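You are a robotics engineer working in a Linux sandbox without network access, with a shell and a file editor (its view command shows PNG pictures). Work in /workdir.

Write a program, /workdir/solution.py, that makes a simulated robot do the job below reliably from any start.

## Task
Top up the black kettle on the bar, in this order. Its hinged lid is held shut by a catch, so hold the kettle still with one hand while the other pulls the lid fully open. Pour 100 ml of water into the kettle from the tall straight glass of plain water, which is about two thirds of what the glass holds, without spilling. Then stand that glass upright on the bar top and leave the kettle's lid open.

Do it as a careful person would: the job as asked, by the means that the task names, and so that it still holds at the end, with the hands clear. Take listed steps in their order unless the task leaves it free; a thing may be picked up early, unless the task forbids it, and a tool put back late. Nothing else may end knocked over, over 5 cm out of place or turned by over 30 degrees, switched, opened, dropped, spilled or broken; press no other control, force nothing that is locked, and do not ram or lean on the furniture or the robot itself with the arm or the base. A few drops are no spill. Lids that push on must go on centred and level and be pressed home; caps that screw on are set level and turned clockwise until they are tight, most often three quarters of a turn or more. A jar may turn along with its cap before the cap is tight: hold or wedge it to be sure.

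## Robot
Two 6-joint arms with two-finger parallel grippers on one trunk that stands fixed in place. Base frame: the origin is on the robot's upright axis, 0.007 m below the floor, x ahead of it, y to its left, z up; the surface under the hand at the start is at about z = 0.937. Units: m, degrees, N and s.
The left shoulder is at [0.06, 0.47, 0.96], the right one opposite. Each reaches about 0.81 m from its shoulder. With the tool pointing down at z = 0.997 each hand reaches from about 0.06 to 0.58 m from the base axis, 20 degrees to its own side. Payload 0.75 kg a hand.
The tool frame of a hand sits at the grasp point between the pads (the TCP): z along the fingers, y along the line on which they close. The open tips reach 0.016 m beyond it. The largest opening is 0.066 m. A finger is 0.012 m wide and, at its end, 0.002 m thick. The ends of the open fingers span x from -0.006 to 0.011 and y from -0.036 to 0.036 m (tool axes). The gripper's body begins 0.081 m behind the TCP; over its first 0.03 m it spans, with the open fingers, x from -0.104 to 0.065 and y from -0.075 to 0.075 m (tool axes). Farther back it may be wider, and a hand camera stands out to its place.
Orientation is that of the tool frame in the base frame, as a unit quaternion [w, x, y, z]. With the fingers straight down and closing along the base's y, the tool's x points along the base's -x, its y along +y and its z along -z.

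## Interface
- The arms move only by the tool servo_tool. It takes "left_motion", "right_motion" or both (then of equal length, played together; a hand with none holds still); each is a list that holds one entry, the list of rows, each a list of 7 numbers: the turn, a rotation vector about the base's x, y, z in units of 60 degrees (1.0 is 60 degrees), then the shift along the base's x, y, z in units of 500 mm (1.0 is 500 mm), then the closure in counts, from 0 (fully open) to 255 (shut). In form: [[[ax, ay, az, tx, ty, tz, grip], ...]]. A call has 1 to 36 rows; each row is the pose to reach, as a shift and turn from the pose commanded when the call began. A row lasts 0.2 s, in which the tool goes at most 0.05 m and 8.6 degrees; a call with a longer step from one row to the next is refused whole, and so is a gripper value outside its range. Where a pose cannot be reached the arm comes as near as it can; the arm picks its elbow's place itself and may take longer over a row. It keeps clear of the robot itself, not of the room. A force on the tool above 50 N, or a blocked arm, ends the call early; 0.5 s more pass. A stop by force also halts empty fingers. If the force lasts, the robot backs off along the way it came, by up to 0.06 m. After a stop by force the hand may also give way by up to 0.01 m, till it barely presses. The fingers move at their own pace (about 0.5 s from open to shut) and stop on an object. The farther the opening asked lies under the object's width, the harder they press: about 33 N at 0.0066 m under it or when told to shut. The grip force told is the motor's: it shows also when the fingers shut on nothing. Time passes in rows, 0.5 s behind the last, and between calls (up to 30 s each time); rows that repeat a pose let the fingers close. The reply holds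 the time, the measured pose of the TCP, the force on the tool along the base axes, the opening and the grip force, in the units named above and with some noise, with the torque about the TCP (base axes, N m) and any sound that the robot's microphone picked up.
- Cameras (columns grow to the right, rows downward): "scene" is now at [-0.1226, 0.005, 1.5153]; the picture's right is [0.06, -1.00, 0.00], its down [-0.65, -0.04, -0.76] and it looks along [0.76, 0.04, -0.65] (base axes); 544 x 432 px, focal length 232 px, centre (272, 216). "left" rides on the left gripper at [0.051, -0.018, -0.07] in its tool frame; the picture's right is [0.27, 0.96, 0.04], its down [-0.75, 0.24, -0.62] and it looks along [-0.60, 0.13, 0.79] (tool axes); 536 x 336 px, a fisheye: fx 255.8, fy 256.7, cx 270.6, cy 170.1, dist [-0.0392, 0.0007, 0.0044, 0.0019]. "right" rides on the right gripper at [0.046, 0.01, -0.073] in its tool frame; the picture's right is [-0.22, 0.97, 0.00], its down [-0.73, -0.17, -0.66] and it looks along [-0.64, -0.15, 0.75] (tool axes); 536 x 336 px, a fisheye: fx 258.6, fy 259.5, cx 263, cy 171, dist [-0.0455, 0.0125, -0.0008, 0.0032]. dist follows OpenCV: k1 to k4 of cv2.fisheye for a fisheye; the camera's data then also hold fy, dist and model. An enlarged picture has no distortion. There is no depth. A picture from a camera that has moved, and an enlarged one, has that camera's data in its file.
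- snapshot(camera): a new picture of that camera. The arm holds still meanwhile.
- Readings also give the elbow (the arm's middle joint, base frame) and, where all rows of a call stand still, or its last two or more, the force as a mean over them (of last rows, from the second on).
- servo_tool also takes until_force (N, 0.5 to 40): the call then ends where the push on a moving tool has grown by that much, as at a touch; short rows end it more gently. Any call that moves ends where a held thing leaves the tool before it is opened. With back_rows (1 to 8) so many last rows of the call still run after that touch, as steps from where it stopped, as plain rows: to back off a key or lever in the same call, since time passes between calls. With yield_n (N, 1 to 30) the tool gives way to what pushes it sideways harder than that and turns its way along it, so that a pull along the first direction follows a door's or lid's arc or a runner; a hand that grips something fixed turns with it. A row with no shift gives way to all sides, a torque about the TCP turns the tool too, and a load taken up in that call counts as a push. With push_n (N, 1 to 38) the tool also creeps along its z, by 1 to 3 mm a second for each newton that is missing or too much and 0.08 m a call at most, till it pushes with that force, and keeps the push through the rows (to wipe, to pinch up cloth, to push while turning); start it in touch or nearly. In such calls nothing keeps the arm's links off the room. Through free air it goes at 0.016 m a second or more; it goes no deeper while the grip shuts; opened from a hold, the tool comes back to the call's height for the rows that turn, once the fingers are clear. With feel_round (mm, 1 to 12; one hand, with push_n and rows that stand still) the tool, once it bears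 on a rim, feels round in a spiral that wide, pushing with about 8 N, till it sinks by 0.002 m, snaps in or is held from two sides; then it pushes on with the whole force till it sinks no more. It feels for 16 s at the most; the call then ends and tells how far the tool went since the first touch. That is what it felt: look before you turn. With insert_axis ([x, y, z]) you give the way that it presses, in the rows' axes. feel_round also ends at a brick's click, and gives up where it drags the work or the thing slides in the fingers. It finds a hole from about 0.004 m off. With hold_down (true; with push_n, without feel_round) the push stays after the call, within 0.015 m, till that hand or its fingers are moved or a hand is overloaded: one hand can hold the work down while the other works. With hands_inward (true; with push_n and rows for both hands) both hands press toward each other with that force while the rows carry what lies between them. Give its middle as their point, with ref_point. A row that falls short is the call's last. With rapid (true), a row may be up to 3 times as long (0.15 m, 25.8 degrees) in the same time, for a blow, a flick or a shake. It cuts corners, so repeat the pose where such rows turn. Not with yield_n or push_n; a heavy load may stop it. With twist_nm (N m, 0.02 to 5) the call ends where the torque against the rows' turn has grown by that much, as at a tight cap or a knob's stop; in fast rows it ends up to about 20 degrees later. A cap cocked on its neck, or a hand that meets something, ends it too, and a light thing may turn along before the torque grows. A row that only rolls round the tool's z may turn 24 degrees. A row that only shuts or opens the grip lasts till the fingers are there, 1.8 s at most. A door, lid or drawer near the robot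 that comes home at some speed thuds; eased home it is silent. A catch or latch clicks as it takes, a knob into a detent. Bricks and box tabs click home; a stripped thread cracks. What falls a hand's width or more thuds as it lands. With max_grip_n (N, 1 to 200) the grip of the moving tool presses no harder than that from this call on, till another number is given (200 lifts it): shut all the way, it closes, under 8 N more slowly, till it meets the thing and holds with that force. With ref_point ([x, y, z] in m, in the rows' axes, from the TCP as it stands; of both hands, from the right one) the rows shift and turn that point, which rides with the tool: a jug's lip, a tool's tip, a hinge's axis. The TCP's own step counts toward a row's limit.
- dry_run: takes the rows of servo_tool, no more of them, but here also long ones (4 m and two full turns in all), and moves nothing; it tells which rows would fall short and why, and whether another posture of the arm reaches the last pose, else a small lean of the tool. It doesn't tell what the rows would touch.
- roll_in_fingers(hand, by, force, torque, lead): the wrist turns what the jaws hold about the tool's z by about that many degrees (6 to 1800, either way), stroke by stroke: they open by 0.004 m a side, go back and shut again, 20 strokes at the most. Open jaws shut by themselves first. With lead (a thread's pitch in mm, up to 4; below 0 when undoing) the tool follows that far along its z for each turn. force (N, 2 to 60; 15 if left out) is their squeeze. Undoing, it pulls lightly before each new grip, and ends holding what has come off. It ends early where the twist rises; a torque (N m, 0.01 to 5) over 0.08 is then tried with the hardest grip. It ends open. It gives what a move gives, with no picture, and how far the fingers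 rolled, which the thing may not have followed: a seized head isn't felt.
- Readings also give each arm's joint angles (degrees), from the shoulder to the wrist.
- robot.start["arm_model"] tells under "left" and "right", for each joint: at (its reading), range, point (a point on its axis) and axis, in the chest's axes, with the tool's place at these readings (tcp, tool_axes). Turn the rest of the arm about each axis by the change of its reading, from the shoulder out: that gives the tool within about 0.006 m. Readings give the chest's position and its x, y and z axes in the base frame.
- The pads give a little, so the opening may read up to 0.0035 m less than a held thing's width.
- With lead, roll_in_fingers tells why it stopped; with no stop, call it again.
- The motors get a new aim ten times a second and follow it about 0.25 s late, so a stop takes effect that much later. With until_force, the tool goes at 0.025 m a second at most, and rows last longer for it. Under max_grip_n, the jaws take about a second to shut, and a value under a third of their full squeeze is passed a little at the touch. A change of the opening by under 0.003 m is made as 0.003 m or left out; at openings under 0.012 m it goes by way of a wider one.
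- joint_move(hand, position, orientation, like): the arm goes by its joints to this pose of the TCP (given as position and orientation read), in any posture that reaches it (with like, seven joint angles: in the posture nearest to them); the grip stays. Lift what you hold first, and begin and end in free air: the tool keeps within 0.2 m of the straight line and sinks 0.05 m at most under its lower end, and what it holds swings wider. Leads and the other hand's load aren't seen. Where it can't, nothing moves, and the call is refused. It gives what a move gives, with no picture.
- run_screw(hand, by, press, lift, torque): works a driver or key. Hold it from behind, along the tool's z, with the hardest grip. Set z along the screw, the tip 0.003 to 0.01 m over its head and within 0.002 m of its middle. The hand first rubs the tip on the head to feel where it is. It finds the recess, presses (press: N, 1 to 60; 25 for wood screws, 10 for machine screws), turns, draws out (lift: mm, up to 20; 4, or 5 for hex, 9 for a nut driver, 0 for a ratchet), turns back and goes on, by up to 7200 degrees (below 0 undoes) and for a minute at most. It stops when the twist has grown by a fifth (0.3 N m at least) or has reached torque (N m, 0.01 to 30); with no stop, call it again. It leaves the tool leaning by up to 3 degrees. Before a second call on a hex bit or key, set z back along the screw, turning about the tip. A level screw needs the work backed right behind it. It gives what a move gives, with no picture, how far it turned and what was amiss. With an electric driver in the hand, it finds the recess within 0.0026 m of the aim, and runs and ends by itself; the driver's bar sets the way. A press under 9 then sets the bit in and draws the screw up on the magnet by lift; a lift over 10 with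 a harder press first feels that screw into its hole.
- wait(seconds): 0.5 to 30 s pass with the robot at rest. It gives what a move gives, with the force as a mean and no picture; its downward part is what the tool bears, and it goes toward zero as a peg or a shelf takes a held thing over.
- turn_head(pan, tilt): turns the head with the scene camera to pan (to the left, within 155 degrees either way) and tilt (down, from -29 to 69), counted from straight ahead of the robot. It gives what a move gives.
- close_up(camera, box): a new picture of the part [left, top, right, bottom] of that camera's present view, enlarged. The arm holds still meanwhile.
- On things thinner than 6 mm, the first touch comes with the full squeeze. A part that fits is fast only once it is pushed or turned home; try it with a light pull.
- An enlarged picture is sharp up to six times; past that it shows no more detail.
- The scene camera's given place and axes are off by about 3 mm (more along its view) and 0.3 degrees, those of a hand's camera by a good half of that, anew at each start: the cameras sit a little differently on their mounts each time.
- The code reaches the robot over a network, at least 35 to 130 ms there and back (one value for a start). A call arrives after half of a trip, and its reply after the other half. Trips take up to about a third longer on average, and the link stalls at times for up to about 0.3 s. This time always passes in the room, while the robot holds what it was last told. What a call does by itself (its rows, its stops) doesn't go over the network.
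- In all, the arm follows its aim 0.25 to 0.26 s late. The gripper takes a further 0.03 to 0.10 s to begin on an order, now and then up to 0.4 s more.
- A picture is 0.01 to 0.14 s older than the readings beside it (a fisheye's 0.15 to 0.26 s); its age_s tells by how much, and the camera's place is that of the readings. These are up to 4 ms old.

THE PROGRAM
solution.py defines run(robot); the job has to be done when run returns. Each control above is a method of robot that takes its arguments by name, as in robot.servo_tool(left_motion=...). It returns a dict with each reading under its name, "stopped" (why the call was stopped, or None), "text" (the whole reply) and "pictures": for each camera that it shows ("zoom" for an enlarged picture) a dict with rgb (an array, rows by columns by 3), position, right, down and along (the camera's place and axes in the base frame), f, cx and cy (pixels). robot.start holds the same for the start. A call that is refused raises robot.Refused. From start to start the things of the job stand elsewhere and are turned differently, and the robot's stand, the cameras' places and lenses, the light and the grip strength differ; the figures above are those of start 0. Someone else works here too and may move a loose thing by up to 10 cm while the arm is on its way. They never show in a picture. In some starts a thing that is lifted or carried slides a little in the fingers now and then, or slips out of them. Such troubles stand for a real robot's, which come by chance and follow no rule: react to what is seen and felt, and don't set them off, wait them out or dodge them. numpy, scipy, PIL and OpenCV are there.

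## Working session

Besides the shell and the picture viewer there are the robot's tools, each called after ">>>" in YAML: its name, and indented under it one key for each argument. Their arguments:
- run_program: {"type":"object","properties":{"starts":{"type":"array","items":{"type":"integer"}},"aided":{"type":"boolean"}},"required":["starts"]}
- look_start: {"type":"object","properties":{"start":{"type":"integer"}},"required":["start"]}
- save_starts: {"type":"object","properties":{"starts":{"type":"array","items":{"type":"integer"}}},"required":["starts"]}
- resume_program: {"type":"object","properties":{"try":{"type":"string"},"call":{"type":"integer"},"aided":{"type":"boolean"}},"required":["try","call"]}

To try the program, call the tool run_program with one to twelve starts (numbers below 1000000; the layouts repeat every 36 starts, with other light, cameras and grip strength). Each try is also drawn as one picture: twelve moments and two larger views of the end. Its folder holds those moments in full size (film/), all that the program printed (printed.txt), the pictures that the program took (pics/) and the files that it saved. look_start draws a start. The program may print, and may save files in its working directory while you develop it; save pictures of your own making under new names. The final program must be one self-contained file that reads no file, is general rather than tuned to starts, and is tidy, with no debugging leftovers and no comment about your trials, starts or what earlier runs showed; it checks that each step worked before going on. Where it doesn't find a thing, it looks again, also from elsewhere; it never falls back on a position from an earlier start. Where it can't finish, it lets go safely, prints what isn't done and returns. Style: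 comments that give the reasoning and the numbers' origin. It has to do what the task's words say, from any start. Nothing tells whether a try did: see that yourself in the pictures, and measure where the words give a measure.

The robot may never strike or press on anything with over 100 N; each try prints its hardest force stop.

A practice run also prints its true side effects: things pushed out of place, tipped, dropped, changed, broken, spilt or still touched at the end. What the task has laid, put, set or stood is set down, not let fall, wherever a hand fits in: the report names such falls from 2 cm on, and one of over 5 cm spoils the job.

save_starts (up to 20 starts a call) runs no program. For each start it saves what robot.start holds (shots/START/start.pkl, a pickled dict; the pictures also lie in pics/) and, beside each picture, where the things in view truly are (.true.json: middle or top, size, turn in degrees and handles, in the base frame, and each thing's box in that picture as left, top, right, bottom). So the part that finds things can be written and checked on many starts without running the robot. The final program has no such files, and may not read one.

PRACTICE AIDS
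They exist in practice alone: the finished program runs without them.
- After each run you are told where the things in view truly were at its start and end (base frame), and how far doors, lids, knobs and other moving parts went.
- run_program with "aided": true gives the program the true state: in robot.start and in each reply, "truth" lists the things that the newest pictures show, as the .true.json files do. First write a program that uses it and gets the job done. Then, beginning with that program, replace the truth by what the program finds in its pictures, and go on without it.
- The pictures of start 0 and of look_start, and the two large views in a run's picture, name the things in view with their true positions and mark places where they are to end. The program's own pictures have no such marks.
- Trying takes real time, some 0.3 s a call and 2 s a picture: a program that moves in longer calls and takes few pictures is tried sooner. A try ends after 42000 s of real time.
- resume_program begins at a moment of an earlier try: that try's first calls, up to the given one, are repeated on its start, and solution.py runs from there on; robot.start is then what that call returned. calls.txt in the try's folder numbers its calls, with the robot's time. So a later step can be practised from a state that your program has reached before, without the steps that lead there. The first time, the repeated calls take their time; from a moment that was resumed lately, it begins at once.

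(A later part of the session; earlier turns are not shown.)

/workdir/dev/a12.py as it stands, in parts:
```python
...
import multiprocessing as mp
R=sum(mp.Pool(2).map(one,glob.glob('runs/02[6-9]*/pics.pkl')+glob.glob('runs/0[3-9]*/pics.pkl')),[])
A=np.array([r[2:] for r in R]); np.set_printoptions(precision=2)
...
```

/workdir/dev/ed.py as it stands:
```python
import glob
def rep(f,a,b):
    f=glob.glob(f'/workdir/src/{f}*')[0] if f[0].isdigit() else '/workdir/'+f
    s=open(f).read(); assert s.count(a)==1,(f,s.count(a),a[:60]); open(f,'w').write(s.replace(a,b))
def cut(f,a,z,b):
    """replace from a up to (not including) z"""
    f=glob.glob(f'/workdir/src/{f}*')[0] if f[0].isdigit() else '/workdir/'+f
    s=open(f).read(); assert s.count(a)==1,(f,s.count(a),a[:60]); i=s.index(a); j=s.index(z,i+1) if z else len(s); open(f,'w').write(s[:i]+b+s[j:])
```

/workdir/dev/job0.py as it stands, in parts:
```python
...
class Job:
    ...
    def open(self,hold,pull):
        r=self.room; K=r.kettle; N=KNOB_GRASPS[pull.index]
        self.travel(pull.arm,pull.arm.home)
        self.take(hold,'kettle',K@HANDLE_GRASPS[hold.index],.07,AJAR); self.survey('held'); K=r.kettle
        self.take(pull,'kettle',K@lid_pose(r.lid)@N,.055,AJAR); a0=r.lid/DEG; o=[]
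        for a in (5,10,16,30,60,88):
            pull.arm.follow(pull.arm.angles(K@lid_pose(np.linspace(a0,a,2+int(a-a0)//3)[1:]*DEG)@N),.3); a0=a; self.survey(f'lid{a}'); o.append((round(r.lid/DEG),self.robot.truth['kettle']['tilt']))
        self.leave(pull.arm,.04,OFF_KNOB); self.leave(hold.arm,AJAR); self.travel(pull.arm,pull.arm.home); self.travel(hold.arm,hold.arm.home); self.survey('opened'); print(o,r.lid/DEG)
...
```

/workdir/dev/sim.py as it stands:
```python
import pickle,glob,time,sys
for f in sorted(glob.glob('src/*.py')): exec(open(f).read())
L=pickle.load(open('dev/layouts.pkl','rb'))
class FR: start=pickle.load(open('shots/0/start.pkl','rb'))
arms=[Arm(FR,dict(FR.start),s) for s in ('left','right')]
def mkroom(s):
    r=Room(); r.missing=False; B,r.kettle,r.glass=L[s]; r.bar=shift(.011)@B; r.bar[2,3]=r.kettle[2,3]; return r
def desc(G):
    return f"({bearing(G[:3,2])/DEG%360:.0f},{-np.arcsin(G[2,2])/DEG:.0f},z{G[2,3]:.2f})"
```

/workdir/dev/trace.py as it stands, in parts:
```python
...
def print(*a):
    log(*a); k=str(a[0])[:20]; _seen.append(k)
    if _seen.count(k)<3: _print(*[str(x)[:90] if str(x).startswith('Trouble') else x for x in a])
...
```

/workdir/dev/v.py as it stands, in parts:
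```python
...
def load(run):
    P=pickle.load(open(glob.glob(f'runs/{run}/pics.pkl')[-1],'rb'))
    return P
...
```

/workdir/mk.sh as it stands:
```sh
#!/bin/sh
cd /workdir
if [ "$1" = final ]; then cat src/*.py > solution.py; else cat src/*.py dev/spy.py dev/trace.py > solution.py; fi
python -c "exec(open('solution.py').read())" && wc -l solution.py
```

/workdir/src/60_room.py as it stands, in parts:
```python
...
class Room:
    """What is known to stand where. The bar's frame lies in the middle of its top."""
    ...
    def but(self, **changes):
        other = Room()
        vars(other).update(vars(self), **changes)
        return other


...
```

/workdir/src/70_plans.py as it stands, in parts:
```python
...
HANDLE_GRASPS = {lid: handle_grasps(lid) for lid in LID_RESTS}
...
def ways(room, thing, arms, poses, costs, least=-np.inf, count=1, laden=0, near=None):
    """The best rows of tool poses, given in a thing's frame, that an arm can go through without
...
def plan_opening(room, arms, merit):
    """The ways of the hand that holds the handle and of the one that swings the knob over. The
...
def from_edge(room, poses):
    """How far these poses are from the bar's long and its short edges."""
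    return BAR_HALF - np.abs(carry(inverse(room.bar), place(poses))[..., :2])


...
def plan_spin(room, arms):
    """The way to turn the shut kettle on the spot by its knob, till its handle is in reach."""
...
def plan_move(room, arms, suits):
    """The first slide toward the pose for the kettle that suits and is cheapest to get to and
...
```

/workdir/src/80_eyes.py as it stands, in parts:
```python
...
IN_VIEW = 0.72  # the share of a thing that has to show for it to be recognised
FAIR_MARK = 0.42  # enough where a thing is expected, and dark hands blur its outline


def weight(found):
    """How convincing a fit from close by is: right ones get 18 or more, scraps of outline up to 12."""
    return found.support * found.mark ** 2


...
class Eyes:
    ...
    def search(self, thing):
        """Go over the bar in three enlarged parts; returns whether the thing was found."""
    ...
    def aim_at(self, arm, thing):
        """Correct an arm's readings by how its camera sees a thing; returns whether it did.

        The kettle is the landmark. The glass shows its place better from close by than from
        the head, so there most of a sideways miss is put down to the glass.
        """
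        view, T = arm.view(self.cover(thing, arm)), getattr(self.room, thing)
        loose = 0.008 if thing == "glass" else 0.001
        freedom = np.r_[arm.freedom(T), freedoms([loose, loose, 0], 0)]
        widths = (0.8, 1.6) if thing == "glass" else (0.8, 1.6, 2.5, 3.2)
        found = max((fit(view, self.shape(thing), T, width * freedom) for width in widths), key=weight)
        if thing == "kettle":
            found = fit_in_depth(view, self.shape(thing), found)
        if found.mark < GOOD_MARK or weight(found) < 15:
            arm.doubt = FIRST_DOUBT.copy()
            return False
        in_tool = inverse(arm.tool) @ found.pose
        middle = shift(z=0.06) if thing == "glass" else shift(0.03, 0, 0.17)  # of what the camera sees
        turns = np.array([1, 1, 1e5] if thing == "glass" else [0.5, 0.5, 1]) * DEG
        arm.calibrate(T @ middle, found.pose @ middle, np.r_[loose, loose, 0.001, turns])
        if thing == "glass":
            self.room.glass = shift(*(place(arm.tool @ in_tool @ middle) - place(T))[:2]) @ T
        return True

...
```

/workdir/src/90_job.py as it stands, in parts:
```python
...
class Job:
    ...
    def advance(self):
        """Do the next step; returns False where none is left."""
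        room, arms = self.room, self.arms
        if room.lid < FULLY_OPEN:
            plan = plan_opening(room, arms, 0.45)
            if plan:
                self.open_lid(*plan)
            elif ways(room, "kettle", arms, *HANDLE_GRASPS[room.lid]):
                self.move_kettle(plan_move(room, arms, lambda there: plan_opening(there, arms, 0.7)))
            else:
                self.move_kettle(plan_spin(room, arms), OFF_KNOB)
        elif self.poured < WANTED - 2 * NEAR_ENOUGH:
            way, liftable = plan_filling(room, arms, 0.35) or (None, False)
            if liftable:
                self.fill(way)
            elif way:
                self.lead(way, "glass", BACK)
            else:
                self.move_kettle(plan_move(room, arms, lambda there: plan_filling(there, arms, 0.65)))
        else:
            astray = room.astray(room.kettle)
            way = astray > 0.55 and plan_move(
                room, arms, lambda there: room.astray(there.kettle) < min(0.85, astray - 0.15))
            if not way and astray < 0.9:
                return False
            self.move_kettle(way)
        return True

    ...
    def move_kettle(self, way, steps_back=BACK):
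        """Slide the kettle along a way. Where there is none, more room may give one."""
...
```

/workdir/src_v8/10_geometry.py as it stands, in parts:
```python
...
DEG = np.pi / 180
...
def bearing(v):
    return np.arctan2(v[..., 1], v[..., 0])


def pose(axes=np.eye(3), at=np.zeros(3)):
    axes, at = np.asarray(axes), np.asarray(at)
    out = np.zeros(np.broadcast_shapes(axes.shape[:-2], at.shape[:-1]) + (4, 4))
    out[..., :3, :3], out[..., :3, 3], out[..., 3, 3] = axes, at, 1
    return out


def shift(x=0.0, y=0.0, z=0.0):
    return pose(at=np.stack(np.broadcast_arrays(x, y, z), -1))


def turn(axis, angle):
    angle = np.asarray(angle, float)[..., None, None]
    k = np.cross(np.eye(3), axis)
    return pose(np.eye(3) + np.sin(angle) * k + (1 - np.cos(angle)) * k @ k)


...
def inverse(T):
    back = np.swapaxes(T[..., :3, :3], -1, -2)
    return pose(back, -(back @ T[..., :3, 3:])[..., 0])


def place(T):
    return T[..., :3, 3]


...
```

```bash
cd /workdir && grep -h "aim glass" runs/0[4-9]*/log.txt | python -c "
import sys,re,numpy as np
W=[]
for l in sys.stdin:
    m=re.search(r'\[([^\]]*)\] (-?\d+) (\w+)',l); mk=max(map(float,m[1].split(','))); W.append((round(mk*mk*int(m[2]),1),mk,int(m[2]),m[3]))
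W.sort(); print(len(W),W[:30])
"; cut -c1-150 runs/094_start238/log.txt | grep -v "follow\|CATCH\|^  #\|check" | sed -n 28,90p; ls dev
```

```text
115 [(11.4, 0.51, 44, 'False'), (18.2, 0.55, 60, 'True'), (19.4, 0.55, 64, 'True'), (20.0, 0.55, 66, 'True'), (21.2, 0.55, 70, 'True'), (21.8, 0.57, 67, 'True'), (23.5, 0.58, 70, 'True'), (27.2, 0.58, 81, 'True'), (27.7, 0.62, 72, 'True'), (27.7, 0.62, 72, 'True'), (28.2, 0.59, 81, 'True'), (29.3, 0.58, 87, 'True'), (29.8, 0.63, 75, 'True'), (30.2, 0.6, 84, 'True'), (30.3, 0.58, 90, 'True'), (31.0, 0.6, 86, 'True'), (31.5, 0.62, 82, 'True'), (31.6, 0.61, 85, 'True'), (31.7, 0.6, 88, 'True'), (32.5, 0.63, 82, 'True'), (33.1, 0.62, 86, 'True'), (34.0, 0.64, 83, 'True'), (34.4, 0.66, 79, 'True'), (35.0, 0.61, 94, 'True'), (35.1, 0.68, 76, 'True'), (35.5, 0.67, 79, 'True'), (36.0, 0.64, 88, 'True'), (36.9, 0.64, 90, 'True'), (37.3, 0.64, 91, 'True'), (38.3, 0.66, 88, 'True')]
P42 rec glass [0.29] 9 False [3 3 4] level 73.1
Trouble: the glass is not seen where it was
P43 rec kettle [0.61] 194 True [5 1 1 -0] lid 82/81.8 tilt 0
P44 guess glass [0.41, 0.41, 0.35, 0.34, 0.25, 0.0, 0.41, 0.71] 38 
P45 rec glass [0.28] 7 False [3 3 4] level 73.1
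P46 guess glass [0.41, 0.0, 0.41, 0.42, 0.0, 0.0, 0.7, 0.0] 37 
P47 rec glass [0.28] 8 False [3 3 4] level 73.1
P48 guess glass [0.4, 0.0, 0.0, 0.0, 0.2, 0.28, 0.4, 0.25] 17 
P49 rec glass [0.39] 40 False [3 3 4] level 73.1
P50 rec glass [0.28] 8 False [3 3 4] level 73.1
P51 aim kettle [0.6, 0.61, 0.61, 0.6, 0.6, 0.6, 0.6, 0.6, 0.6] 84 True left [-0.3 -0.1 -0.2 0.7 -1.4 -0.4] [0.2 1.8 -3.9] 
P52 guess glass [0.62, 0.0, 0.0, 0.33, 0.29, 0.44, 0.0, 0.39] 25 
P53 rec glass [0.63] 26 False [3 3 4] level 73.1
P54 rec glass [0.18] -30 False [3 3 4] level 73.1
P55 rec glass [0.31] 8 False [3 3 4] level 73.1
P56 aim kettle [0.64, 0.64, 0.65, 0.65, 0.6, 0.64, 0.64, 0.63, 0.6] 81 True right [0.4 0.1 -0.2 0.9 -1.7 2.4] [-5.3 -0.1 2.6] 
P57 guess glass [0.65, 0.46, 0.32, 0.38, 0.25, 0.25, 0.21, 0.0] 33 
P58 rec glass [0.66] 34 True [9 3 2] level 72.8
SLID err [170 114 -2 0]
LEAD kettle right (250,12,z0.10) 0.74 [-250 26 -0 -26]
P62 aim kettle [0.82, 0.81, 0.81, 0.81, 0.74, 0.81, 0.81, 0.81, 0.81] 186 True right [-0.2 0.1 -0.2 1.4 -1.2 1.7] [-2.8 -0.5 3.4] 
P64 aim kettle [0.82, 0.82, 0.82, 0.82, 0.8, 0.82, 0.82, 0.83, 0.82] 200 True right [-0.4 0.1 -0.3 1.4 -1.1 1.6] [-1.5 0.1 3.7] 
TRUTH led K [0.494, -0.492, 1.026] 82.0 0 lid 81.9 G [0.706, -0.3, 1.003] 0
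P71 rec kettle [0.67] 244 True [3 0 1 -0] lid 82/81.9 tilt 0
P72 rec glass [0.73] 155 True [4 3 3] level 71.9
SLID err [4 31 1 -11]
LEAD glass right (350,26,z0.04) 1.0 [-75 7 0 0]
P76 aim glass [0.64, 0.63] 91 True right [-0.4 0.1 -0.3 1.4 -1.1 1.6] [-1.2 -0.1 3.5] [1 5 3] level 71.9
P77 aim glass [0.68, 0.68] 125 True right [-0.4 0.1 -0.3 1.4 -1.1 1.6] [-1.3 -0.1 3.2] [1 5 3] level 71.9
P78 rec kettle [0.68] 251 True [3 0 1 -0] lid 82/81.9 tilt 0
P79 rec glass [0.74] 164 True [3 3 3] level 72.8
SLID err [-1 2 0 0]
FILL right (350,18,z0.06) 0.99
P84 aim glass [0.68, 0.68] 84 True right [-0.4 0.1 -0.3 1.4 -1.0 1.6] [-1.0 -0.2 3.4] [2 3 3] level 72.8
P85 aim glass [0.71, 0.7] 107 True right [-0.4 0.1 -0.3 1.4 -1.0 1.6] [-1.1 -0.2 4.0] [2 3 3] level 72.8
P86 gauge [0.76, 0.77, 0.77, 0.64, 0.62, 0.69, 0.7] 1 slip [0.1 0.5 -0.0] [0.1 -0.6 -0.0] tilt 1.0/1 [2 4 3] burden 0.90
P87 gauge [0.77, 0.8, 0.79, 0.65, 0.51, 0.61, 0.65] 1 slip [0.0 -0.0 -0.0] [0.0 0.3 -0.0] tilt 1.7/2 [3 4 3] burden 0.91
POUR [40 -70] 0.032
P88 gauge [0.72, 0.73, 0.75, 0.64, 0.54, 0.55, 0.56] 1 slip [-0.0 0.1 -0.0] [-0.1 0.0 -0.0] tilt 20.5/21 [3 3 3] burden 0.90
LEVEL 71.0 expected 71.3
P90 gauge [0.83, 0.85, 0.84, 0.6, 0.52, 0.49, 0.49] 1 slip [0.2 0.1 -0.0] [0.2 -0.8 -0.0] tilt 54.7/55 [3 2 3] burden 0.87
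TRUTH  K [0.494, -0.492, 1.026] 82.0 0 lid 81.9 G [0.538, -0.602, 1.181] 77
TIPPED 76.6 lip [-15 -12 272]
P91 gauge [0.67, 0.7, 0.71, 0.57, 0.52, 0.51, 0.47] 1 slip [-0.3 -0.1 -0.0] [-0.2 0.8 0.0] tilt 20.9/21 [2 2 2] burden 0.91
LEVEL 47.6 expected 50.1
P93 gauge [0.83, 0.83, 0.83, 0.58, 0.51, 0.52, 0.54] 1 slip [0.8 0.3 -0.0] [0.3 -1.2 0.0] tilt 54.6/56 [3 2 2] burden 0.87
TRUTH  K [0.494, -0.492, 1.026] 82.0 0 lid 81.9 G [0.535, -0.598, 1.184] 82
TIPPED 81.2 lip [-10 -7 269]
P94 gauge [0.68, 0.69, 0.7, 0.55, 0.48, 0.48, 0.49] 1 slip [-0.8 -0.4 -0.0] [-0.3 1.3 -0.0] tilt 21.5/22 [2 3 2] burden 0.91
LEVEL 30.8 expected 32.8
P95 gauge [0.75, 0.75, 0.75, 0.58, 0.58, 0.46, 0.46] 1 slip [-0.2 0.1 -0.0] [0.1 0.0 0.0] tilt 0.8/1 [2 4 3] burden 0.90
P96 rec kettle [0.69] 256 True [3 0 2 -0] lid 82/81.9 tilt 0
P97 rec glass [0.73] 159 True [3 3 4] level 31.1
LEAD kettle right (210,12,z0.08) 1.0 [-28 -37 -1 11]
P101 aim kettle [0.66, 0.67, 0.66, 0.67, 0.6, 0.65, 0.67, 0.71, 0.68] 142 True right [-0.5 0.1 -0.4 1.6 -0.7 1.7] [-2.1 3.0 1.3] 
P103 aim kettle [0.68, 0.68, 0.69, 0.69, 0.58, 0.7, 0.7, 0.73, 0.68] 163 True right [-0.5 0.1 -0.4 1.5 -0.6 1.8] [-1.3 2.9 0.6] 
TRUTH led K [0.519, -0.523, 1.026] 91.0 0 lid 81.9 G [0.633, -0.29, 1.003] 0
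P107 rec kettle [0.65] 235 True [4 1 1 -0] lid 82/81.9 tilt 0
P108 rec glass [0.74] 159 True [3 3 4] level 30.8
SLID err [2 2 1 -2]
Done: about 109 ml poured.
r30 O Gr r-26 Gr Pr r11 [72.5 49.1 32.3] scene [72.8 30.8]
a1.py
a10.py
a11.py
a12.py
a13.py
a14.py
a15.py
a16.py
a17.py
a18.py
a19.py
a2.py
a20.py
a21.py
a22.py
a23.py
a24.py
a25.py
a26.py
a27.py
a28.py
a29.py
a3.py
a30.py
a4.py
a5.py
a6.py
a7.py
a8.py
a9.py
aims.py
b1.py
ba.py
bot.py
carry.pkl
common.py
e1.py
e2.py
e3.py
e3.sh
e3.txt
e4.txt
ed.py
f1.py
f2.py
f3.py
f4.py
f5.py
f6.py
fake.py
g1.py
g2.py
g3.py
g4.py
g5.py
g6.py
g7.py
inject.py
job0.py
kfit.pkl
kin.py
kmodel.py
knock.py
lay.py
layouts.pkl
looks.pkl
p1.py
p2.py
p3.py
p4.py
p5.py
par.pkl
q1.py
q2.py
q3.py
r1.py
ref.pkl
s.sh
s1.py
sim.py
spy.py
t.sh
t1.py
t10.py
t11.py
t12.py
t13.py
t2.py
t3.py
t4.py
t5.py
t6.py
t7.py
t8.py
t9.py
t9b.py
trace.py
v.py
```

```bash
cd /workdir && cat runs/08[89]*/printed.txt runs/09*/printed.txt | grep -o "about [0-9]* ml" | awk '{print $2}' | sort -n | tr '\n' ' '; echo; grep -h "scene \[" runs/0[4-9]*/printed.txt | sed 's/.*P[rl][^[]*//' | tail -45
```

```text
90 96 97 97 98 98 98 98 98 98 99 99 99 99 100 101 102 102 103 103 103 104 104 104 104 105 105 105 105 105 106 106 107 109 109 110 
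[72.2 57.2 37.1] scene [73.4 35.6]
[71.0 59.3 34.4] scene [73.4 32.9]
[70.7 53.3 34.7] scene [72.2 32.3]
[71.3 55.7 35.0] scene [73.4 34.4]
[72.2 57.2 35.3] scene [73.4 32.0]
[72.2 54.5 33.5] scene [72.8 35.3]
[70.4 56.3 37.4 32.6] scene [72.8 34.1]
[72.2 53.0 35.0] scene [72.2 35.0]
[72.2 54.2 36.5] scene [72.5 34.4]
[73.4 57.5 35.0] scene [73.4 34.4]
[71.6 57.5 32.3] scene [73.4 31.4]
[71.3 50.0 35.0] scene [72.2 34.1]
[72.2 53.9 36.5 33.8] scene [72.2 32.0]
r-90 O O [] scene [73.4]
[73.1 58.1 32.3] scene [73.4 29.9]
[71.0 56.3 33.8] scene [72.2 33.2]
[70.7 53.6 37.1 32.9] scene [72.8 33.5]
[71.6 53.9 36.5] scene [73.4 34.7]
[72.8 58.7 35.6] scene [73.7 33.5]
[] scene [72.2 72.2]
[] scene [73.4 73.4]
[] scene [73.4 73.4]
[72.2 57.5 31.4] scene [73.4 32.3]
[71.3 55.7 37.1] scene [72.5 34.7]
[71.9 54.8 36.5] scene [73.4 34.4]
[74.0 54.8 32.9] scene [72.8 35.0]
[] scene [73.4]
[] scene [72.8]
[] scene [73.7]
[] scene [35.3]
[] scene [72.2]
[] scene [67.4]
[] scene [73.4]
[] scene [72.8]
[] scene [73.7]
[] scene [67.4]
[] scene [74.0]
[] scene [66.8]
O O O O O O O O O O O O O O [] scene [69.5]
[75.8 55.1 33.5] scene [73.1 33.5]
[73.1 51.8 34.4] scene [73.4 36.2]
[] scene [72.5 45.5]
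[73.7 53.3 35.3] scene [73.4 34.7]
[72.2 45.8 32.6] scene [72.5 33.8]
[72.5 49.1 32.3] scene [72.8 30.8]
```

```bash
cd /workdir && python - <<'E'
exec(open('dev/ed.py').read())
rep('80','''    """How convincing a fit from close by is: right ones get 18 or more, scraps of outline up to 12."""
''','''    """How convincing a fit from close by is."""
''')
rep('80','''FAIR_MARK = 0.42  # enough where a thing is expected, and dark hands blur its outline
''','''FAIR_MARK = 0.42  # enough where a thing is expected, and dark hands blur its outline
# Right fits of the kettle weigh 18 or more, scraps of its outline up to 12. The glass's is fainter.
LEAST_WEIGHT = {"kettle": 15, "glass": 9}
''')
rep('80','weight(found) < 15','weight(found) < LEAST_WEIGHT[thing]')
E
cat > dev/a31.py <<'E'
exec(open('dev/sim.py').read())
P=pickle.load(open('runs/094_start238/pics.pkl','rb'))
room=Room(); vars(room).update(P[18]['room'])
for a in arms: a.other=arms[a is arms[0]]
room.kettle=shift(.35,-.316,room.kettle[2,3])@turn(Z,36*DEG)@shift(-.031)
print(from_edge(room,room.kettle))
t=time.time()
print('open',plan_opening(room,arms,.45) is not None,[ (w.arm.side,w.merit) for w in ways(room,'kettle',arms,*HANDLE_GRASPS[0.0])])
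w=plan_spin(room,arms); print('spin',w and (w.arm.side,w.merit,bearing((w.poses[-3]@inverse(w.poses[3]))[:3,0])/DEG))
for d in (0,30,45):
    r=room.but(kettle=room.kettle@turn(Z,d*DEG))
    w=plan_move(r,arms,lambda th:plan_opening(th,arms,.7)); print('move',d,w and (w.arm.side,w.merit),time.time()-t)
p=P[37]; print(np.round(place(p['fit'][0])-place(p['guess']),4))
E
python dev/a31.py
```

```text
[0.04351495 0.51588874]
open False [('right', np.float64(0.5757830533963402))]
spin ('right', np.float64(0.6384158208090839), np.float64(45.0))
move 0 ('right', np.float64(0.5757830533963402)) 12.778024196624756
move 30 ('right', np.float64(0.8161496727047044)) 25.854382514953613
move 45 ('right', np.float64(0.8645911684904642)) 38.61489963531494
[-0.0049  0.0066 -0.0032]
```

```bash
cd /workdir && python - <<'E'
exec(open('dev/ed.py').read())
rep('90','''            elif ways(room, "kettle", arms, *HANDLE_GRASPS[room.lid]):
''','''            elif room.failures % 3 < 2 and ways(room, "kettle", arms, *HANDLE_GRASPS[room.lid]):
''')
rep('90','''            else:
                self.move_kettle(plan_spin''','''            else:  # the handle is out of reach, or two tries have come to nothing
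                self.move_kettle(plan_spin''')
E
./mk.sh
```

```text
2069 solution.py
```

>>> run_program:
  starts: [235,233]
  aided: true

```text
start 235: the program ran to its end; ended at 704 s after 330 calls; force stops 0; side effects: none; picture: runs/095_start235/film.png
truly, at the start (base frame, m): kettle middle [0.422, 0.005, 1.021], turned -94.0 degrees; kettle lid middle [0.424, 0.033, 1.122], turned to -0.0 degrees (shut 0.0, open 82.0); tall glass middle [0.416, 0.39, 0.998], turned 4.0 degrees; bar top top [0.651, 0.189, 0.923], turned -87.0 degrees; light switch rocker middle [0.563, -0.577, 1.286], turned to 7.0 degrees (shut -7.0, open 7.0); top left bar cupboard drawer middle [0.506, 0.481, 0.771], slid to 0.0 (shut 0.0, open 0.455)
truly, at the end (base frame, m): kettle middle [0.4, -0.002, 1.021], turned -109.0 degrees; kettle lid middle [0.393, -0.023, 1.18], turned to 81.9 degrees (shut 0.0, open 82.0); tall glass middle [0.416, 0.389, 0.998], turned 10.0 degrees; bar top top [0.651, 0.189, 0.923], turned -87.0 degrees; light switch rocker middle [0.563, -0.577, 1.286], turned to 7.0 degrees (shut -7.0, open 7.0)
truly, parts that move: kettle lid turns from 0 (shut) to 82 (open) degrees: -0 at the start, -0 to 82 on the way, 81.9 at the end; light switch rocker turns from -7 (shut) to 7 (open) degrees: 7 at the start, 7 to 7 on the way, 7 at the end; top left bar cupboard drawer slides from 0 (shut) to 455 (open) mm: 0 at the start, 0 to 0 on the way, 0 at the end; kettle switch turns from 0 (shut) to 14 (open) degrees: -0 at the start, -0 to -0 on the way, 0 at the end; right bar cupboard drawer slides from 0 (shut) to 455 (open) mm: 0 at the start, 0 to 0 on the way, 0 at the end; gift box lid turns from 0 (shut) to 170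 (open) degrees: -0 at the start, -0 to -0 on the way, -0 at the end; second left bar cupboard drawer slides from 0 (shut) to 455 (open) mm: 0 at the start, 0 to 0 on the way, 0 at the end
Trouble: stopped in row 4 (left hand): the held thing left the tool; the commanded pose is
Trouble: stopped in row 4 (left hand): the held thing left the tool; the commanded pose is
Done: about 101 ml poured.
r-15 O O O Pl [71.6 55.1 34.4] scene [73.7 35.0]

start 233: the program ran to its end; ended at 684 s after 306 calls; force stops 2, the hardest at 71 N; side effects: none; picture: runs/095_start233/film.png
truly, at the start (base frame, m): kettle middle [0.495, -0.026, 1.035], turned -16.0 degrees; kettle lid middle [0.468, -0.018, 1.135], turned to -0.0 degrees (shut 0.0, open 82.0); tall glass middle [0.483, 0.174, 1.012], turned 176.0 degrees; bar top top [0.654, 0.098, 0.937], turned -95.0 degrees; light switch rocker middle [0.448, -0.645, 1.3], turned to 7.0 degrees (shut -7.0, open 7.0); kettle switch middle [0.491, -0.126, 0.959], turned to -0.0 degrees (shut 0.0, open 14.0); hip flask cap middle [0.701, -0.327, 1.029], turned -140.0 degrees
truly, at the end (base frame, m): kettle middle [0.498, -0.025, 1.035], turned -20.0 degrees; kettle lid middle [0.518, -0.032, 1.193], turned to 81.9 degrees (shut 0.0, open 82.0); tall glass middle [0.483, 0.173, 1.012], turned 176.0 degrees; bar top top [0.654, 0.098, 0.937], turned -95.0 degrees; light switch rocker middle [0.448, -0.645, 1.3], turned to 7.0 degrees (shut -7.0, open 7.0)
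truly, parts that move: kettle lid turns from 0 (shut) to 82 (open) degrees: -0 at the start, -0 to 82 on the way, 81.9 at the end; light switch rocker turns from -7 (shut) to 7 (open) degrees: 7 at the start, 7 to 7 on the way, 7 at the end; kettle switch turns from 0 (shut) to 14 (open) degrees: -0 at the start, -0 to -0 on the way, 0 at the end; gift box lid turns from 0 (shut) to 170 (open) degrees: -0 at the start, -0 to -0 on the way, -0 at the end; right bar cupboard drawer slides from 0 (shut) to 455 (open) mm: 0 at the start, 0 to 0 on the way, 0 at the end; top left bar cupboard drawer slides from 0 (shut) to 455 (open) mm: 0 at the start, 0 to 0 on the way, 0 at the end; second left bar cupboard drawer slides from 0 (shut) to 455 (open) mm: 0 at the start, 0 to 0 on the way, 0 at the end
Trouble: stopped in row 18 (right hand): the force on the tool passed its limit at 71 N (t
Trouble: stopped in row 7 (right hand): the force on the tool passed its limit at 50 N (th
Done: about 102 ml poured.
r-105 r-90 r-15 O Pl r75 r32 [70.7 51.8 32.9] scene [72.5 33.2]
```

```bash
cd /workdir && grep -n -B16 -A9 "^Trouble" runs/095_start233/log.txt | cut -c1-210 | head -70
```

```text
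1-  #1 l t3.4 [0.216 0.471 1.162] F [10 -2 8] gap 0.066 0.1  
2-  #2 r t6.0 [0.217 -0.470 1.163] F [9 0 9] gap 0.066 0.0  
3-P0 guess kettle [0.25, 0.58, 0.39, 0.36, 0.3, 0.31, 0.27, 0.26] 58 
4-P1 rec kettle [0.63] 176 True [1 -2 -5 -1] lid 0/-0.0 tilt 0
5-P2 guess glass [0.72, 0.43, 0.38, 0.41, 0.45, 0.5, 0.29, 0.3] 77 
6-P3 rec glass [0.73] 207 True [1 -2 -5] level 73.4
7-LEAD kettle right (100,12,z0.08) 0.61 [-38 1 -0 -105]
8-  #7 r t27.0 [0.451 -0.549 1.208] F [-5 2 1] gap 0.0655 0.1 stopped in row 18 (right hand): the force on the tool passed its limit at 71 N (the readin {'stopped in row 18 (right hand)': 'the force on the tool
9:Trouble: stopped in row 18 (right hand): the force on the tool passed its limit at 71 N (the readings are from after the stop); the commanded pose is now the measured one
10-  #8 r t27.8 [0.450 -0.549 1.208] F [-1 0 6] gap 0.0658 0.0  
11-  #9 r t31.4 [0.218 -0.470 1.162] F [9 2 10] gap 0.066 0.1  
12-P4 rec kettle [0.63] 179 True [1 -2 -5 -1] lid 0/-0.0 tilt 0
13-P5 rec glass [0.72] 198 True [1 -2 -4] level 72.8
14-SLID err [-9 37 0 105]
15-LEAD kettle right (100,-0,z0.10) 0.55 [-30 -30 -0 -90]
16-  #12 r t52.9 [0.655 -0.358 1.161] F [-14 -6 -0] gap 0.066 0.1  
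17-  #13 r t54.1 [0.646 -0.294 1.213] F [-11 -3 -2] gap 0.066 0.0  
18-  #14 r t57.2 [0.633 -0.198 1.120] F [-18 -2 -0] gap 0.066 0.0  
--
255-P74 follow [0.61] 201 [4 -1 -6 1] lid 82/81.9 tilt 0/0.7
256-  #258 r t579.8 [0.482 -0.151 1.019] F [-16 -6 2] gap 0.017 28.9  
257-P75 follow [0.62] 222 [1 -3 -6 0] lid 82/81.9 tilt 0/0.4
258-  #260 r t583.6 [0.517 -0.134 1.020] F [-16 -5 2] gap 0.017 29.1  
259-P76 follow [0.67] 229 [2 -2 -6 1] lid 82/81.9 tilt 0/0.1
260-  #262 r t587.4 [0.544 -0.110 1.021] F [-19 -7 1] gap 0.017 28.9  
261-P77 follow [0.67] 229 [2 -3 -6 1] lid 82/81.9 tilt 0/0.1
262-  #264 r t589.1 [0.544 -0.110 1.021] F [5 0 8] gap 0.0168 28.8  
263-P78 follow [0.66] 232 [1 -2 -6 0] lid 82/81.9 tilt 0/0.1
264-TRUTH led K [0.479, -0.055, 1.035] -49.0 0 lid 81.9 G [0.483, 0.173, 1.012] 0
265-  #267 r t591.1 [0.544 -0.110 1.019] F [5 0 4] gap 0.0457 0.0  
266-  #268 r t594.3 [0.530 -0.208 1.043] F [18 5 -3] gap 0.0457 0.0  
267-  #269 r t595.4 [0.529 -0.208 1.043] F [15 3 -4] gap 0.0658 0.0  
268-  #270 r t601.3 [0.536 -0.418 1.286] F [1 -2 -6] gap 0.0658 0.0  
269-  #271 r t602.6 [0.540 -0.466 1.265] F [10 16 1] gap 0.0622 0.1  
270-  #272 r t604.5 [0.516 -0.472 1.256] F [-2 2 4] gap 0.064 0.1 stopped in row 7 (right hand): the force on the tool passed its limit at 50 N (the reading {'stopped in row 7 (right hand)': 'the force on the t
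271:Trouble: stopped in row 7 (right hand): the force on the tool passed its limit at 50 N (the readings are from after the stop); the commanded pose is now the measured one
272-  #273 r t605.3 [0.517 -0.473 1.255] F [2 -2 6] gap 0.0605 0.0  
273-  #274 r t610.3 [0.219 -0.466 1.165] F [0 1 -10] gap 0.066 0.1  
274-P79 rec kettle [0.66] 232 True [1 -1 -5 0] lid 82/81.9 tilt 0
275-P80 rec glass [0.7] 180 True [-1 -3 -2] level 33.2
276-SLID err [2 1 -1 -2]
277-LEAD kettle right (100,12,z0.08) 0.77 [-6 14 1 32]
278-  #277 r t627.3 [0.407 -0.211 1.132] F [2 -2 6] gap 0.066 0.2  
279-P81 check [0.66] 234 [1 -1 -5 0] lid 82/81.9 tilt 0 sh1.00 d0
280-  #279 r t630.7 [0.475 -0.220 1.043] F [1 -1 5] gap 0.066 0.0  
```

```bash
cd /workdir && grep "^OPEN\|^CATCH\|^SWING\|^Trouble" runs/095_start235/log.txt runs/095_start233/log.txt -h | cut -c1-70 | tr '\n' '|'
```

```text
OPEN right (180,12,z0.08) 1.04 (102,16,z0.23) 0.86|CATCH 6 1 12 0 0.0|CATCH 9 1 15 0 0.0|CATCH 12 1 18 0 0.1|CATCH 15 3 16 0 0.1|CATCH 18 5 23 0 0.1|Trouble: stopped in row 4 (left hand): the held thing left the tool; t|OPEN right (180,12,z0.08) 1.03 (114,16,z0.23) 0.73|CATCH 6 0 19 0 0.1|CATCH 9 0 17 0 0.1|CATCH 12 0 19 0 0.1|CATCH 15 1 19 0 0.1|CATCH 18 3 22 0 0.1|CATCH 21 5 29 1 0.1|Trouble: stopped in row 4 (left hand): the held thing left the tool; t|OPEN right (170,12,z0.08) 0.93 (108,16,z0.23) 0.63|CATCH 6 0 14 0 0.0|CATCH 9 0 16 0 0.1|CATCH 12 0 18 0 0.1|CATCH 15 2 18 0 0.1|CATCH 18 3 24 0 0.1|CATCH 21 5 23 0 0.1|CATCH 24 6 24 1 0.1|CATCH 27 5 26 1 0.2|CATCH 30 15 24 1 7.6|SWING [0.1 0.2 -0.1 0.2 -0.6 -1.0] 82.0 tilt 1|Trouble: stopped in row 18 (right hand): the force on the tool passed |OPEN right (180,12,z0.08) 1.04 (96,16,z0.23) 0.86|CATCH 6 -1 14 0 0.1|CATCH 9 0 16 0 0.1|CATCH 12 2 21 1 0.2|CATCH 15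 7 21 0 0.1|CATCH 18 14 19 0 5.3|SWING [0.4 0.2 0.7 -0.4 -0.1 -0.3] 82.0 tilt 0|Trouble: stopped in row 7 (right hand): the force on the tool passed i|
```

```bash
cd /workdir && cat src/65_find.py | sed -n 1,60p; cat > dev/a32.py <<'E'
exec(open('dev/sim.py').read())
for f in sorted(glob.glob('runs/0[3-9]*/pics.pkl')):
    try: P=pickle.load(open(f,'rb'))
    except Exception: continue
    t=[p for p in P if 'bar top' in p['truth']]
    if not t: continue
    b=t[0]['truth']['bar top']; B=t[0]['room']['bar']
    c=b.get('top') or b.get('centre'); 
    T=pose(at=c)@turn(Z,(b['turn']+90)*DEG) if 'turn' in b else print(b)
    D=inverse(T)@B; print(f[5:-9].replace('_start',':'),np.round(place(D)[:2]*1e3).astype(int),round(bearing(D[:3,0])/DEG,1),end=' | ')
E
python dev/a32.py 2>&1 | tail -5 | cut -c1-3000
```

```text
# ---------------------------------------------------------------- finding things in pictures

def bar_shape(_eye):
    """Those edges of the 45 mm thick slab that stand out from what lies behind them."""
    x, y = BAR_HALF
    edges = (((-x, -y, -0.045), (-x, y, -0.045), -X - Z), ((-x, y, 0), (0.15, y, 0), Y),
             ((-x, -y, 0), (0, -y, 0), -Y), ((x, -0.2, 0), (x, 0.4, 0), X))
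    return np.concatenate([outline_rows(np.linspace(a, b, int(100 * norm(np.subtract(b, a)))), out, STEP)
                           for a, b, out in edges])


def fit_bar(view):
    """The bar's Fit. Its height is the task's rough figure till the kettle's foot tells better."""
    x, y, angle = grid(np.arange(0.5, 0.95, 0.015), np.arange(-0.7, 0.7, 0.025), np.arange(-16, 17, 2))
    poses, outline = shift(x, y, 0.93) @ turn(Z, angle * DEG), bar_shape(None)[::4]
    marks = np.concatenate([view.match(outline, part, 3.0) for part in np.array_split(poses, 8)])
    return fit(view, bar_shape, poses[np.argmax(marks)], freedoms([0.015, 0.02, 0], [0, 0, 1.5]), 300)


def likely_places(view, bar, shape, count):
    """The poses on the bar at which a round thing's outline fits best."""
    x, y = np.meshgrid(np.arange(-0.35, 0.24, 0.007), np.arange(-0.5, 0.56, 0.007), indexing="ij")
    spots = carry(bar, np.stack([x, y, 0 * x], -1))
    poses = pose(at=spots) @ turn(Z, bearing(spots - view.eye))
    marks = np.zeros(x.shape)
    for i, j in zip(*grid(range(0, x.shape[0], 12), range(0, x.shape[1], 12))):
        patch = np.s_[i:i + 12, j:j + 12]  # small enough for one outline to do for all of it
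        middle = poses[patch][tuple(np.array(x[patch].shape) // 2)]
        if view.shows(carry(middle, 0.07 * Z)):
            scale = round(0.007 * view.picture["f"] / norm(place(middle) - view.eye) + 0.5) / 2
            outline = view.visible(shape, middle, 3 * scale)
            if len(outline) >= 20:
                marks[patch] = view.match(outline, poses[patch], scale)
    peaks = (marks == ndimage.maximum_filter(marks, 9)) & (marks > 0)
    return poses[peaks][np.argsort(-marks[peaks])[:count]]


def along_sight(view, T, spread):
    """The row for fit() that moves a thing at pose T along the line of sight."""
    return [np.r_[spread * unit(carry(inverse(T), view.eye) - 0.1 * Z), 0, 0, 0]]


def fit_kettle(view, guess, depth):
    """The kettle's best Fit near a place, however it is turned, and the lid's angle.
    `depth` is the doubt along the line of sight."""
    def near(shape, T, aside, angle, tries):
        freedom = np.r_[freedoms([aside, aside, 0], [0, 0, angle]), along_sight(view, T, depth)]
        return fit(view, shape, T, freedom, tries)

    poses = near(round_kettle_shape, guess, 0.015, 0, 600).pose @ turn(Z, np.arange(0, 360, 8) * DEG)
    fits = []
    for shape in map(kettle_shape, LID_RESTS):
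        support = np.array([judged(view, shape, T, 2.0).support for T in poses])
        peaks = np.flatnonzero(support == ndimage.maximum_filter1d(support, 3, mode="wrap"))
        fits += [near(shape, poses[i], 0.003, 5, 200) for i in peaks[np.argsort(-support[peaks])[:3]]]
    best = strongest(fits).pose
    lid = max(LID_RESTS, key=lambda lid: judged(view, lid_shape(lid), best, 1.4, 5).mark)
    return near(kettle_shape(lid), best, 0.003, 3, 1200), lid


  File "/workdir/dev/a32.py", line 10, in <module>
    D=inverse(T)@B; print(f[5:-9].replace('_start',':'),np.round(place(D)[:2]*1e3).astype(int),round(bearing(D[:3,0])/DEG,1),end=' | ')
      ~~~~~~~^^^
  File "<string>", line 79, in inverse
TypeError: 'NoneType' object is not subscriptable
```

```bash
cd /workdir && python dev/a32.py 2>&1 | head -1 | cut -c1-400
```

```text
{'name': 'bar top', 'top': [0.74, 0.001, 0.923], 'size': [1.21, 0.745], 'yaw': -84.0}
```

```bash
cd /workdir && sed -i "s/b\['turn'\]/b['yaw']/; s/'turn' in b/'yaw' in b/" dev/a32.py && python dev/a32.py 2>&1 | tr '|' '\n' | awk -F'[: ]+' '!s[$3]++' | tr '\n' '|' | cut -c1-2500
```

```text
032:12 [-8 -1] -0.3 | 032:2 [ 3 13] -0.3 | 032:22 [-2 10] -0.2 | 032:30 [  3 -12] -0.7 | 032:33 [-3  1] 0.5 | 036:12 [-8 -1] -0.3 | 037:0 [  2 -19] -0.5 | 038:111 [-2 -9] 0.2 | 038:112 [6 2] -0.1 | 038:114 [-2  0] -0.5 | 038:115 [ 5 11] -0.6 | 038:116 [ 6 20] 0.2 | 038:118 [-14   6] 0.3 | 038:119 [-2  8] 0.3 | 038:121 [-12   0] -0.1 | 039:122 [ 9 18] -0.2 | 039:124 [2 5] -0.0 | 039:125 [ -4 -11] -0.3 | 039:127 [-9 -2] 0.4 | 039:129 [ 1 19] -0.1 | 039:133 [0 7] -0.7 | 041:134 [-2 -1] 0.5 | 041:135 [-1 -3] 0.1 | 041:136 [-10   4] -0.5 | 041:137 [  0 -17] -0.0 | 041:139 [ 1 -4] 0.2 | 041:140 [1 1] -0.4 | 041:142 [-5  2] 0.3 | 042:149 [6 8] -0.3 | 042:153 [ 8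 12] -0.3 | 042:159 [-3 15] -0.0 | 042:162 [  1 -11] 0.3 | 042:166 [-4  3] -0.5 | 042:168 [-1 11] -0.2 | 053:147 [-4 -4] 0.1 | 053:151 [ 2 12] -0.7 | 053:163 [-11  -2] 0.7 | 053:170 [-7 -2] -0.3 | 054:26 [-2 -2] -0.2 | 068:200 [  2 -10] -0.3 | 068:201 [  8 -14] -0.3 | 068:202 [-8  9] -0.3 | 094:238 [ 1 11] -0.2 | 095:233 [   0 -252] -0.4 | 095:235 [  2 -14] 0.1 | |
```

View /workdir/runs/095_start233/pics/000_scene.png

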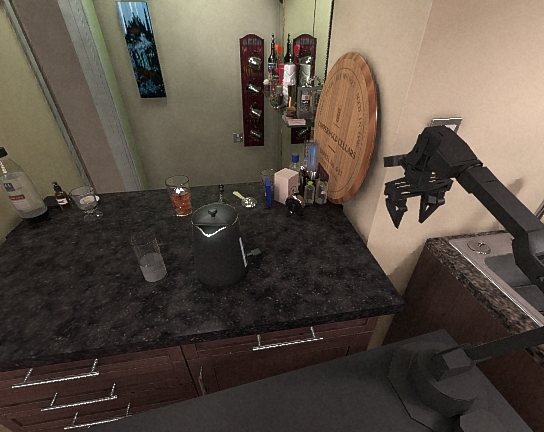

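>>> save_starts:
  starts: [233,1008,1009,1010,1011,1012,1013,1014,1015,1016,1017,1018,1019,1020,1021,1022,1023,1024,1025,1026]

```text
shots/233: start.pkl, pics/000_scene.true.json, pics/000_right.true.json, pics/000_left.true.json
shots/1008: start.pkl, pics/000_scene.true.json, pics/000_right.true.json, pics/000_left.true.json
shots/1009: start.pkl, pics/000_scene.true.json, pics/000_right.true.json, pics/000_left.true.json
shots/1010: start.pkl, pics/000_scene.true.json, pics/000_right.true.json, pics/000_left.true.json
shots/1011: start.pkl, pics/000_scene.true.json, pics/000_right.true.json, pics/000_left.true.json
shots/1012: start.pkl, pics/000_scene.true.json, pics/000_right.true.json, pics/000_left.true.json
shots/1013: start.pkl, pics/000_scene.true.json, pics/000_right.true.json, pics/000_left.true.json
shots/1014: start.pkl, pics/000_scene.true.json, pics/000_right.true.json, pics/000_left.true.json
shots/1015: start.pkl, pics/000_scene.true.json, pics/000_right.true.json, pics/000_left.true.json
shots/1016: start.pkl, pics/000_scene.true.json, pics/000_right.true.json, pics/000_left.true.json
shots/1017: start.pkl, pics/000_scene.true.json, pics/000_right.true.json, pics/000_left.true.json
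shots/1018: start.pkl, pics/000_scene.true.json, pics/000_right.true.json, pics/000_left.true.json
shots/1019: start.pkl, pics/000_scene.true.json, pics/000_right.true.json, pics/000_left.true.json
shots/1020: start.pkl, pics/000_scene.true.json, pics/000_right.true.json, pics/000_left.true.json
shots/1021: start.pkl, pics/000_scene.true.json, pics/000_right.true.json, pics/000_left.true.json
shots/1022: start.pkl, pics/000_scene.true.json, pics/000_right.true.json, pics/000_left.true.json
shots/1023: start.pkl, pics/000_scene.true.json, pics/000_right.true.json, pics/000_left.true.json
shots/1024: start.pkl, pics/000_scene.true.json, pics/000_right.true.json, pics/000_left.true.json
shots/1025: start.pkl, pics/000_scene.true.json, pics/000_right.true.json, pics/000_left.true.json
shots/1026: start.pkl, pics/000_scene.true.json, pics/000_right.true.json, pics/000_left.true.json
```

>>> save_starts:
  starts: [1027,1028,1029,1030,1031,1032,1033,1034,1035,1036,1037,1038,1039,1040,1041,1042,1043,1061,1097,1133]

```text
shots/1027: start.pkl, pics/000_scene.true.json, pics/000_right.true.json, pics/000_left.true.json
shots/1028: start.pkl, pics/000_scene.true.json, pics/000_right.true.json, pics/000_left.true.json
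shots/1029: start.pkl, pics/000_scene.true.json, pics/000_right.true.json, pics/000_left.true.json
shots/1030: start.pkl, pics/000_scene.true.json, pics/000_right.true.json, pics/000_left.true.json
shots/1031: start.pkl, pics/000_scene.true.json, pics/000_right.true.json, pics/000_left.true.json
shots/1032: start.pkl, pics/000_scene.true.json, pics/000_right.true.json, pics/000_left.true.json
shots/1033: start.pkl, pics/000_scene.true.json, pics/000_right.true.json, pics/000_left.true.json
shots/1034: start.pkl, pics/000_scene.true.json, pics/000_right.true.json, pics/000_left.true.json
shots/1035: start.pkl, pics/000_scene.true.json, pics/000_right.true.json, pics/000_left.true.json
shots/1036: start.pkl, pics/000_scene.true.json, pics/000_right.true.json, pics/000_left.true.json
shots/1037: start.pkl, pics/000_scene.true.json, pics/000_right.true.json, pics/000_left.true.json
shots/1038: start.pkl, pics/000_scene.true.json, pics/000_right.true.json, pics/000_left.true.json
shots/1039: start.pkl, pics/000_scene.true.json, pics/000_right.true.json, pics/000_left.true.json
shots/1040: start.pkl, pics/000_scene.true.json, pics/000_right.true.json, pics/000_left.true.json
shots/1041: start.pkl, pics/000_scene.true.json, pics/000_right.true.json, pics/000_left.true.json
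shots/1042: start.pkl, pics/000_scene.true.json, pics/000_right.true.json, pics/000_left.true.json
shots/1043: start.pkl, pics/000_scene.true.json, pics/000_right.true.json, pics/000_left.true.json
shots/1061: start.pkl, pics/000_scene.true.json, pics/000_right.true.json, pics/000_left.true.json
shots/1097: start.pkl, pics/000_scene.true.json, pics/000_right.true.json, pics/000_left.true.json
shots/1133: start.pkl, pics/000_scene.true.json, pics/000_right.true.json, pics/000_left.true.json
```

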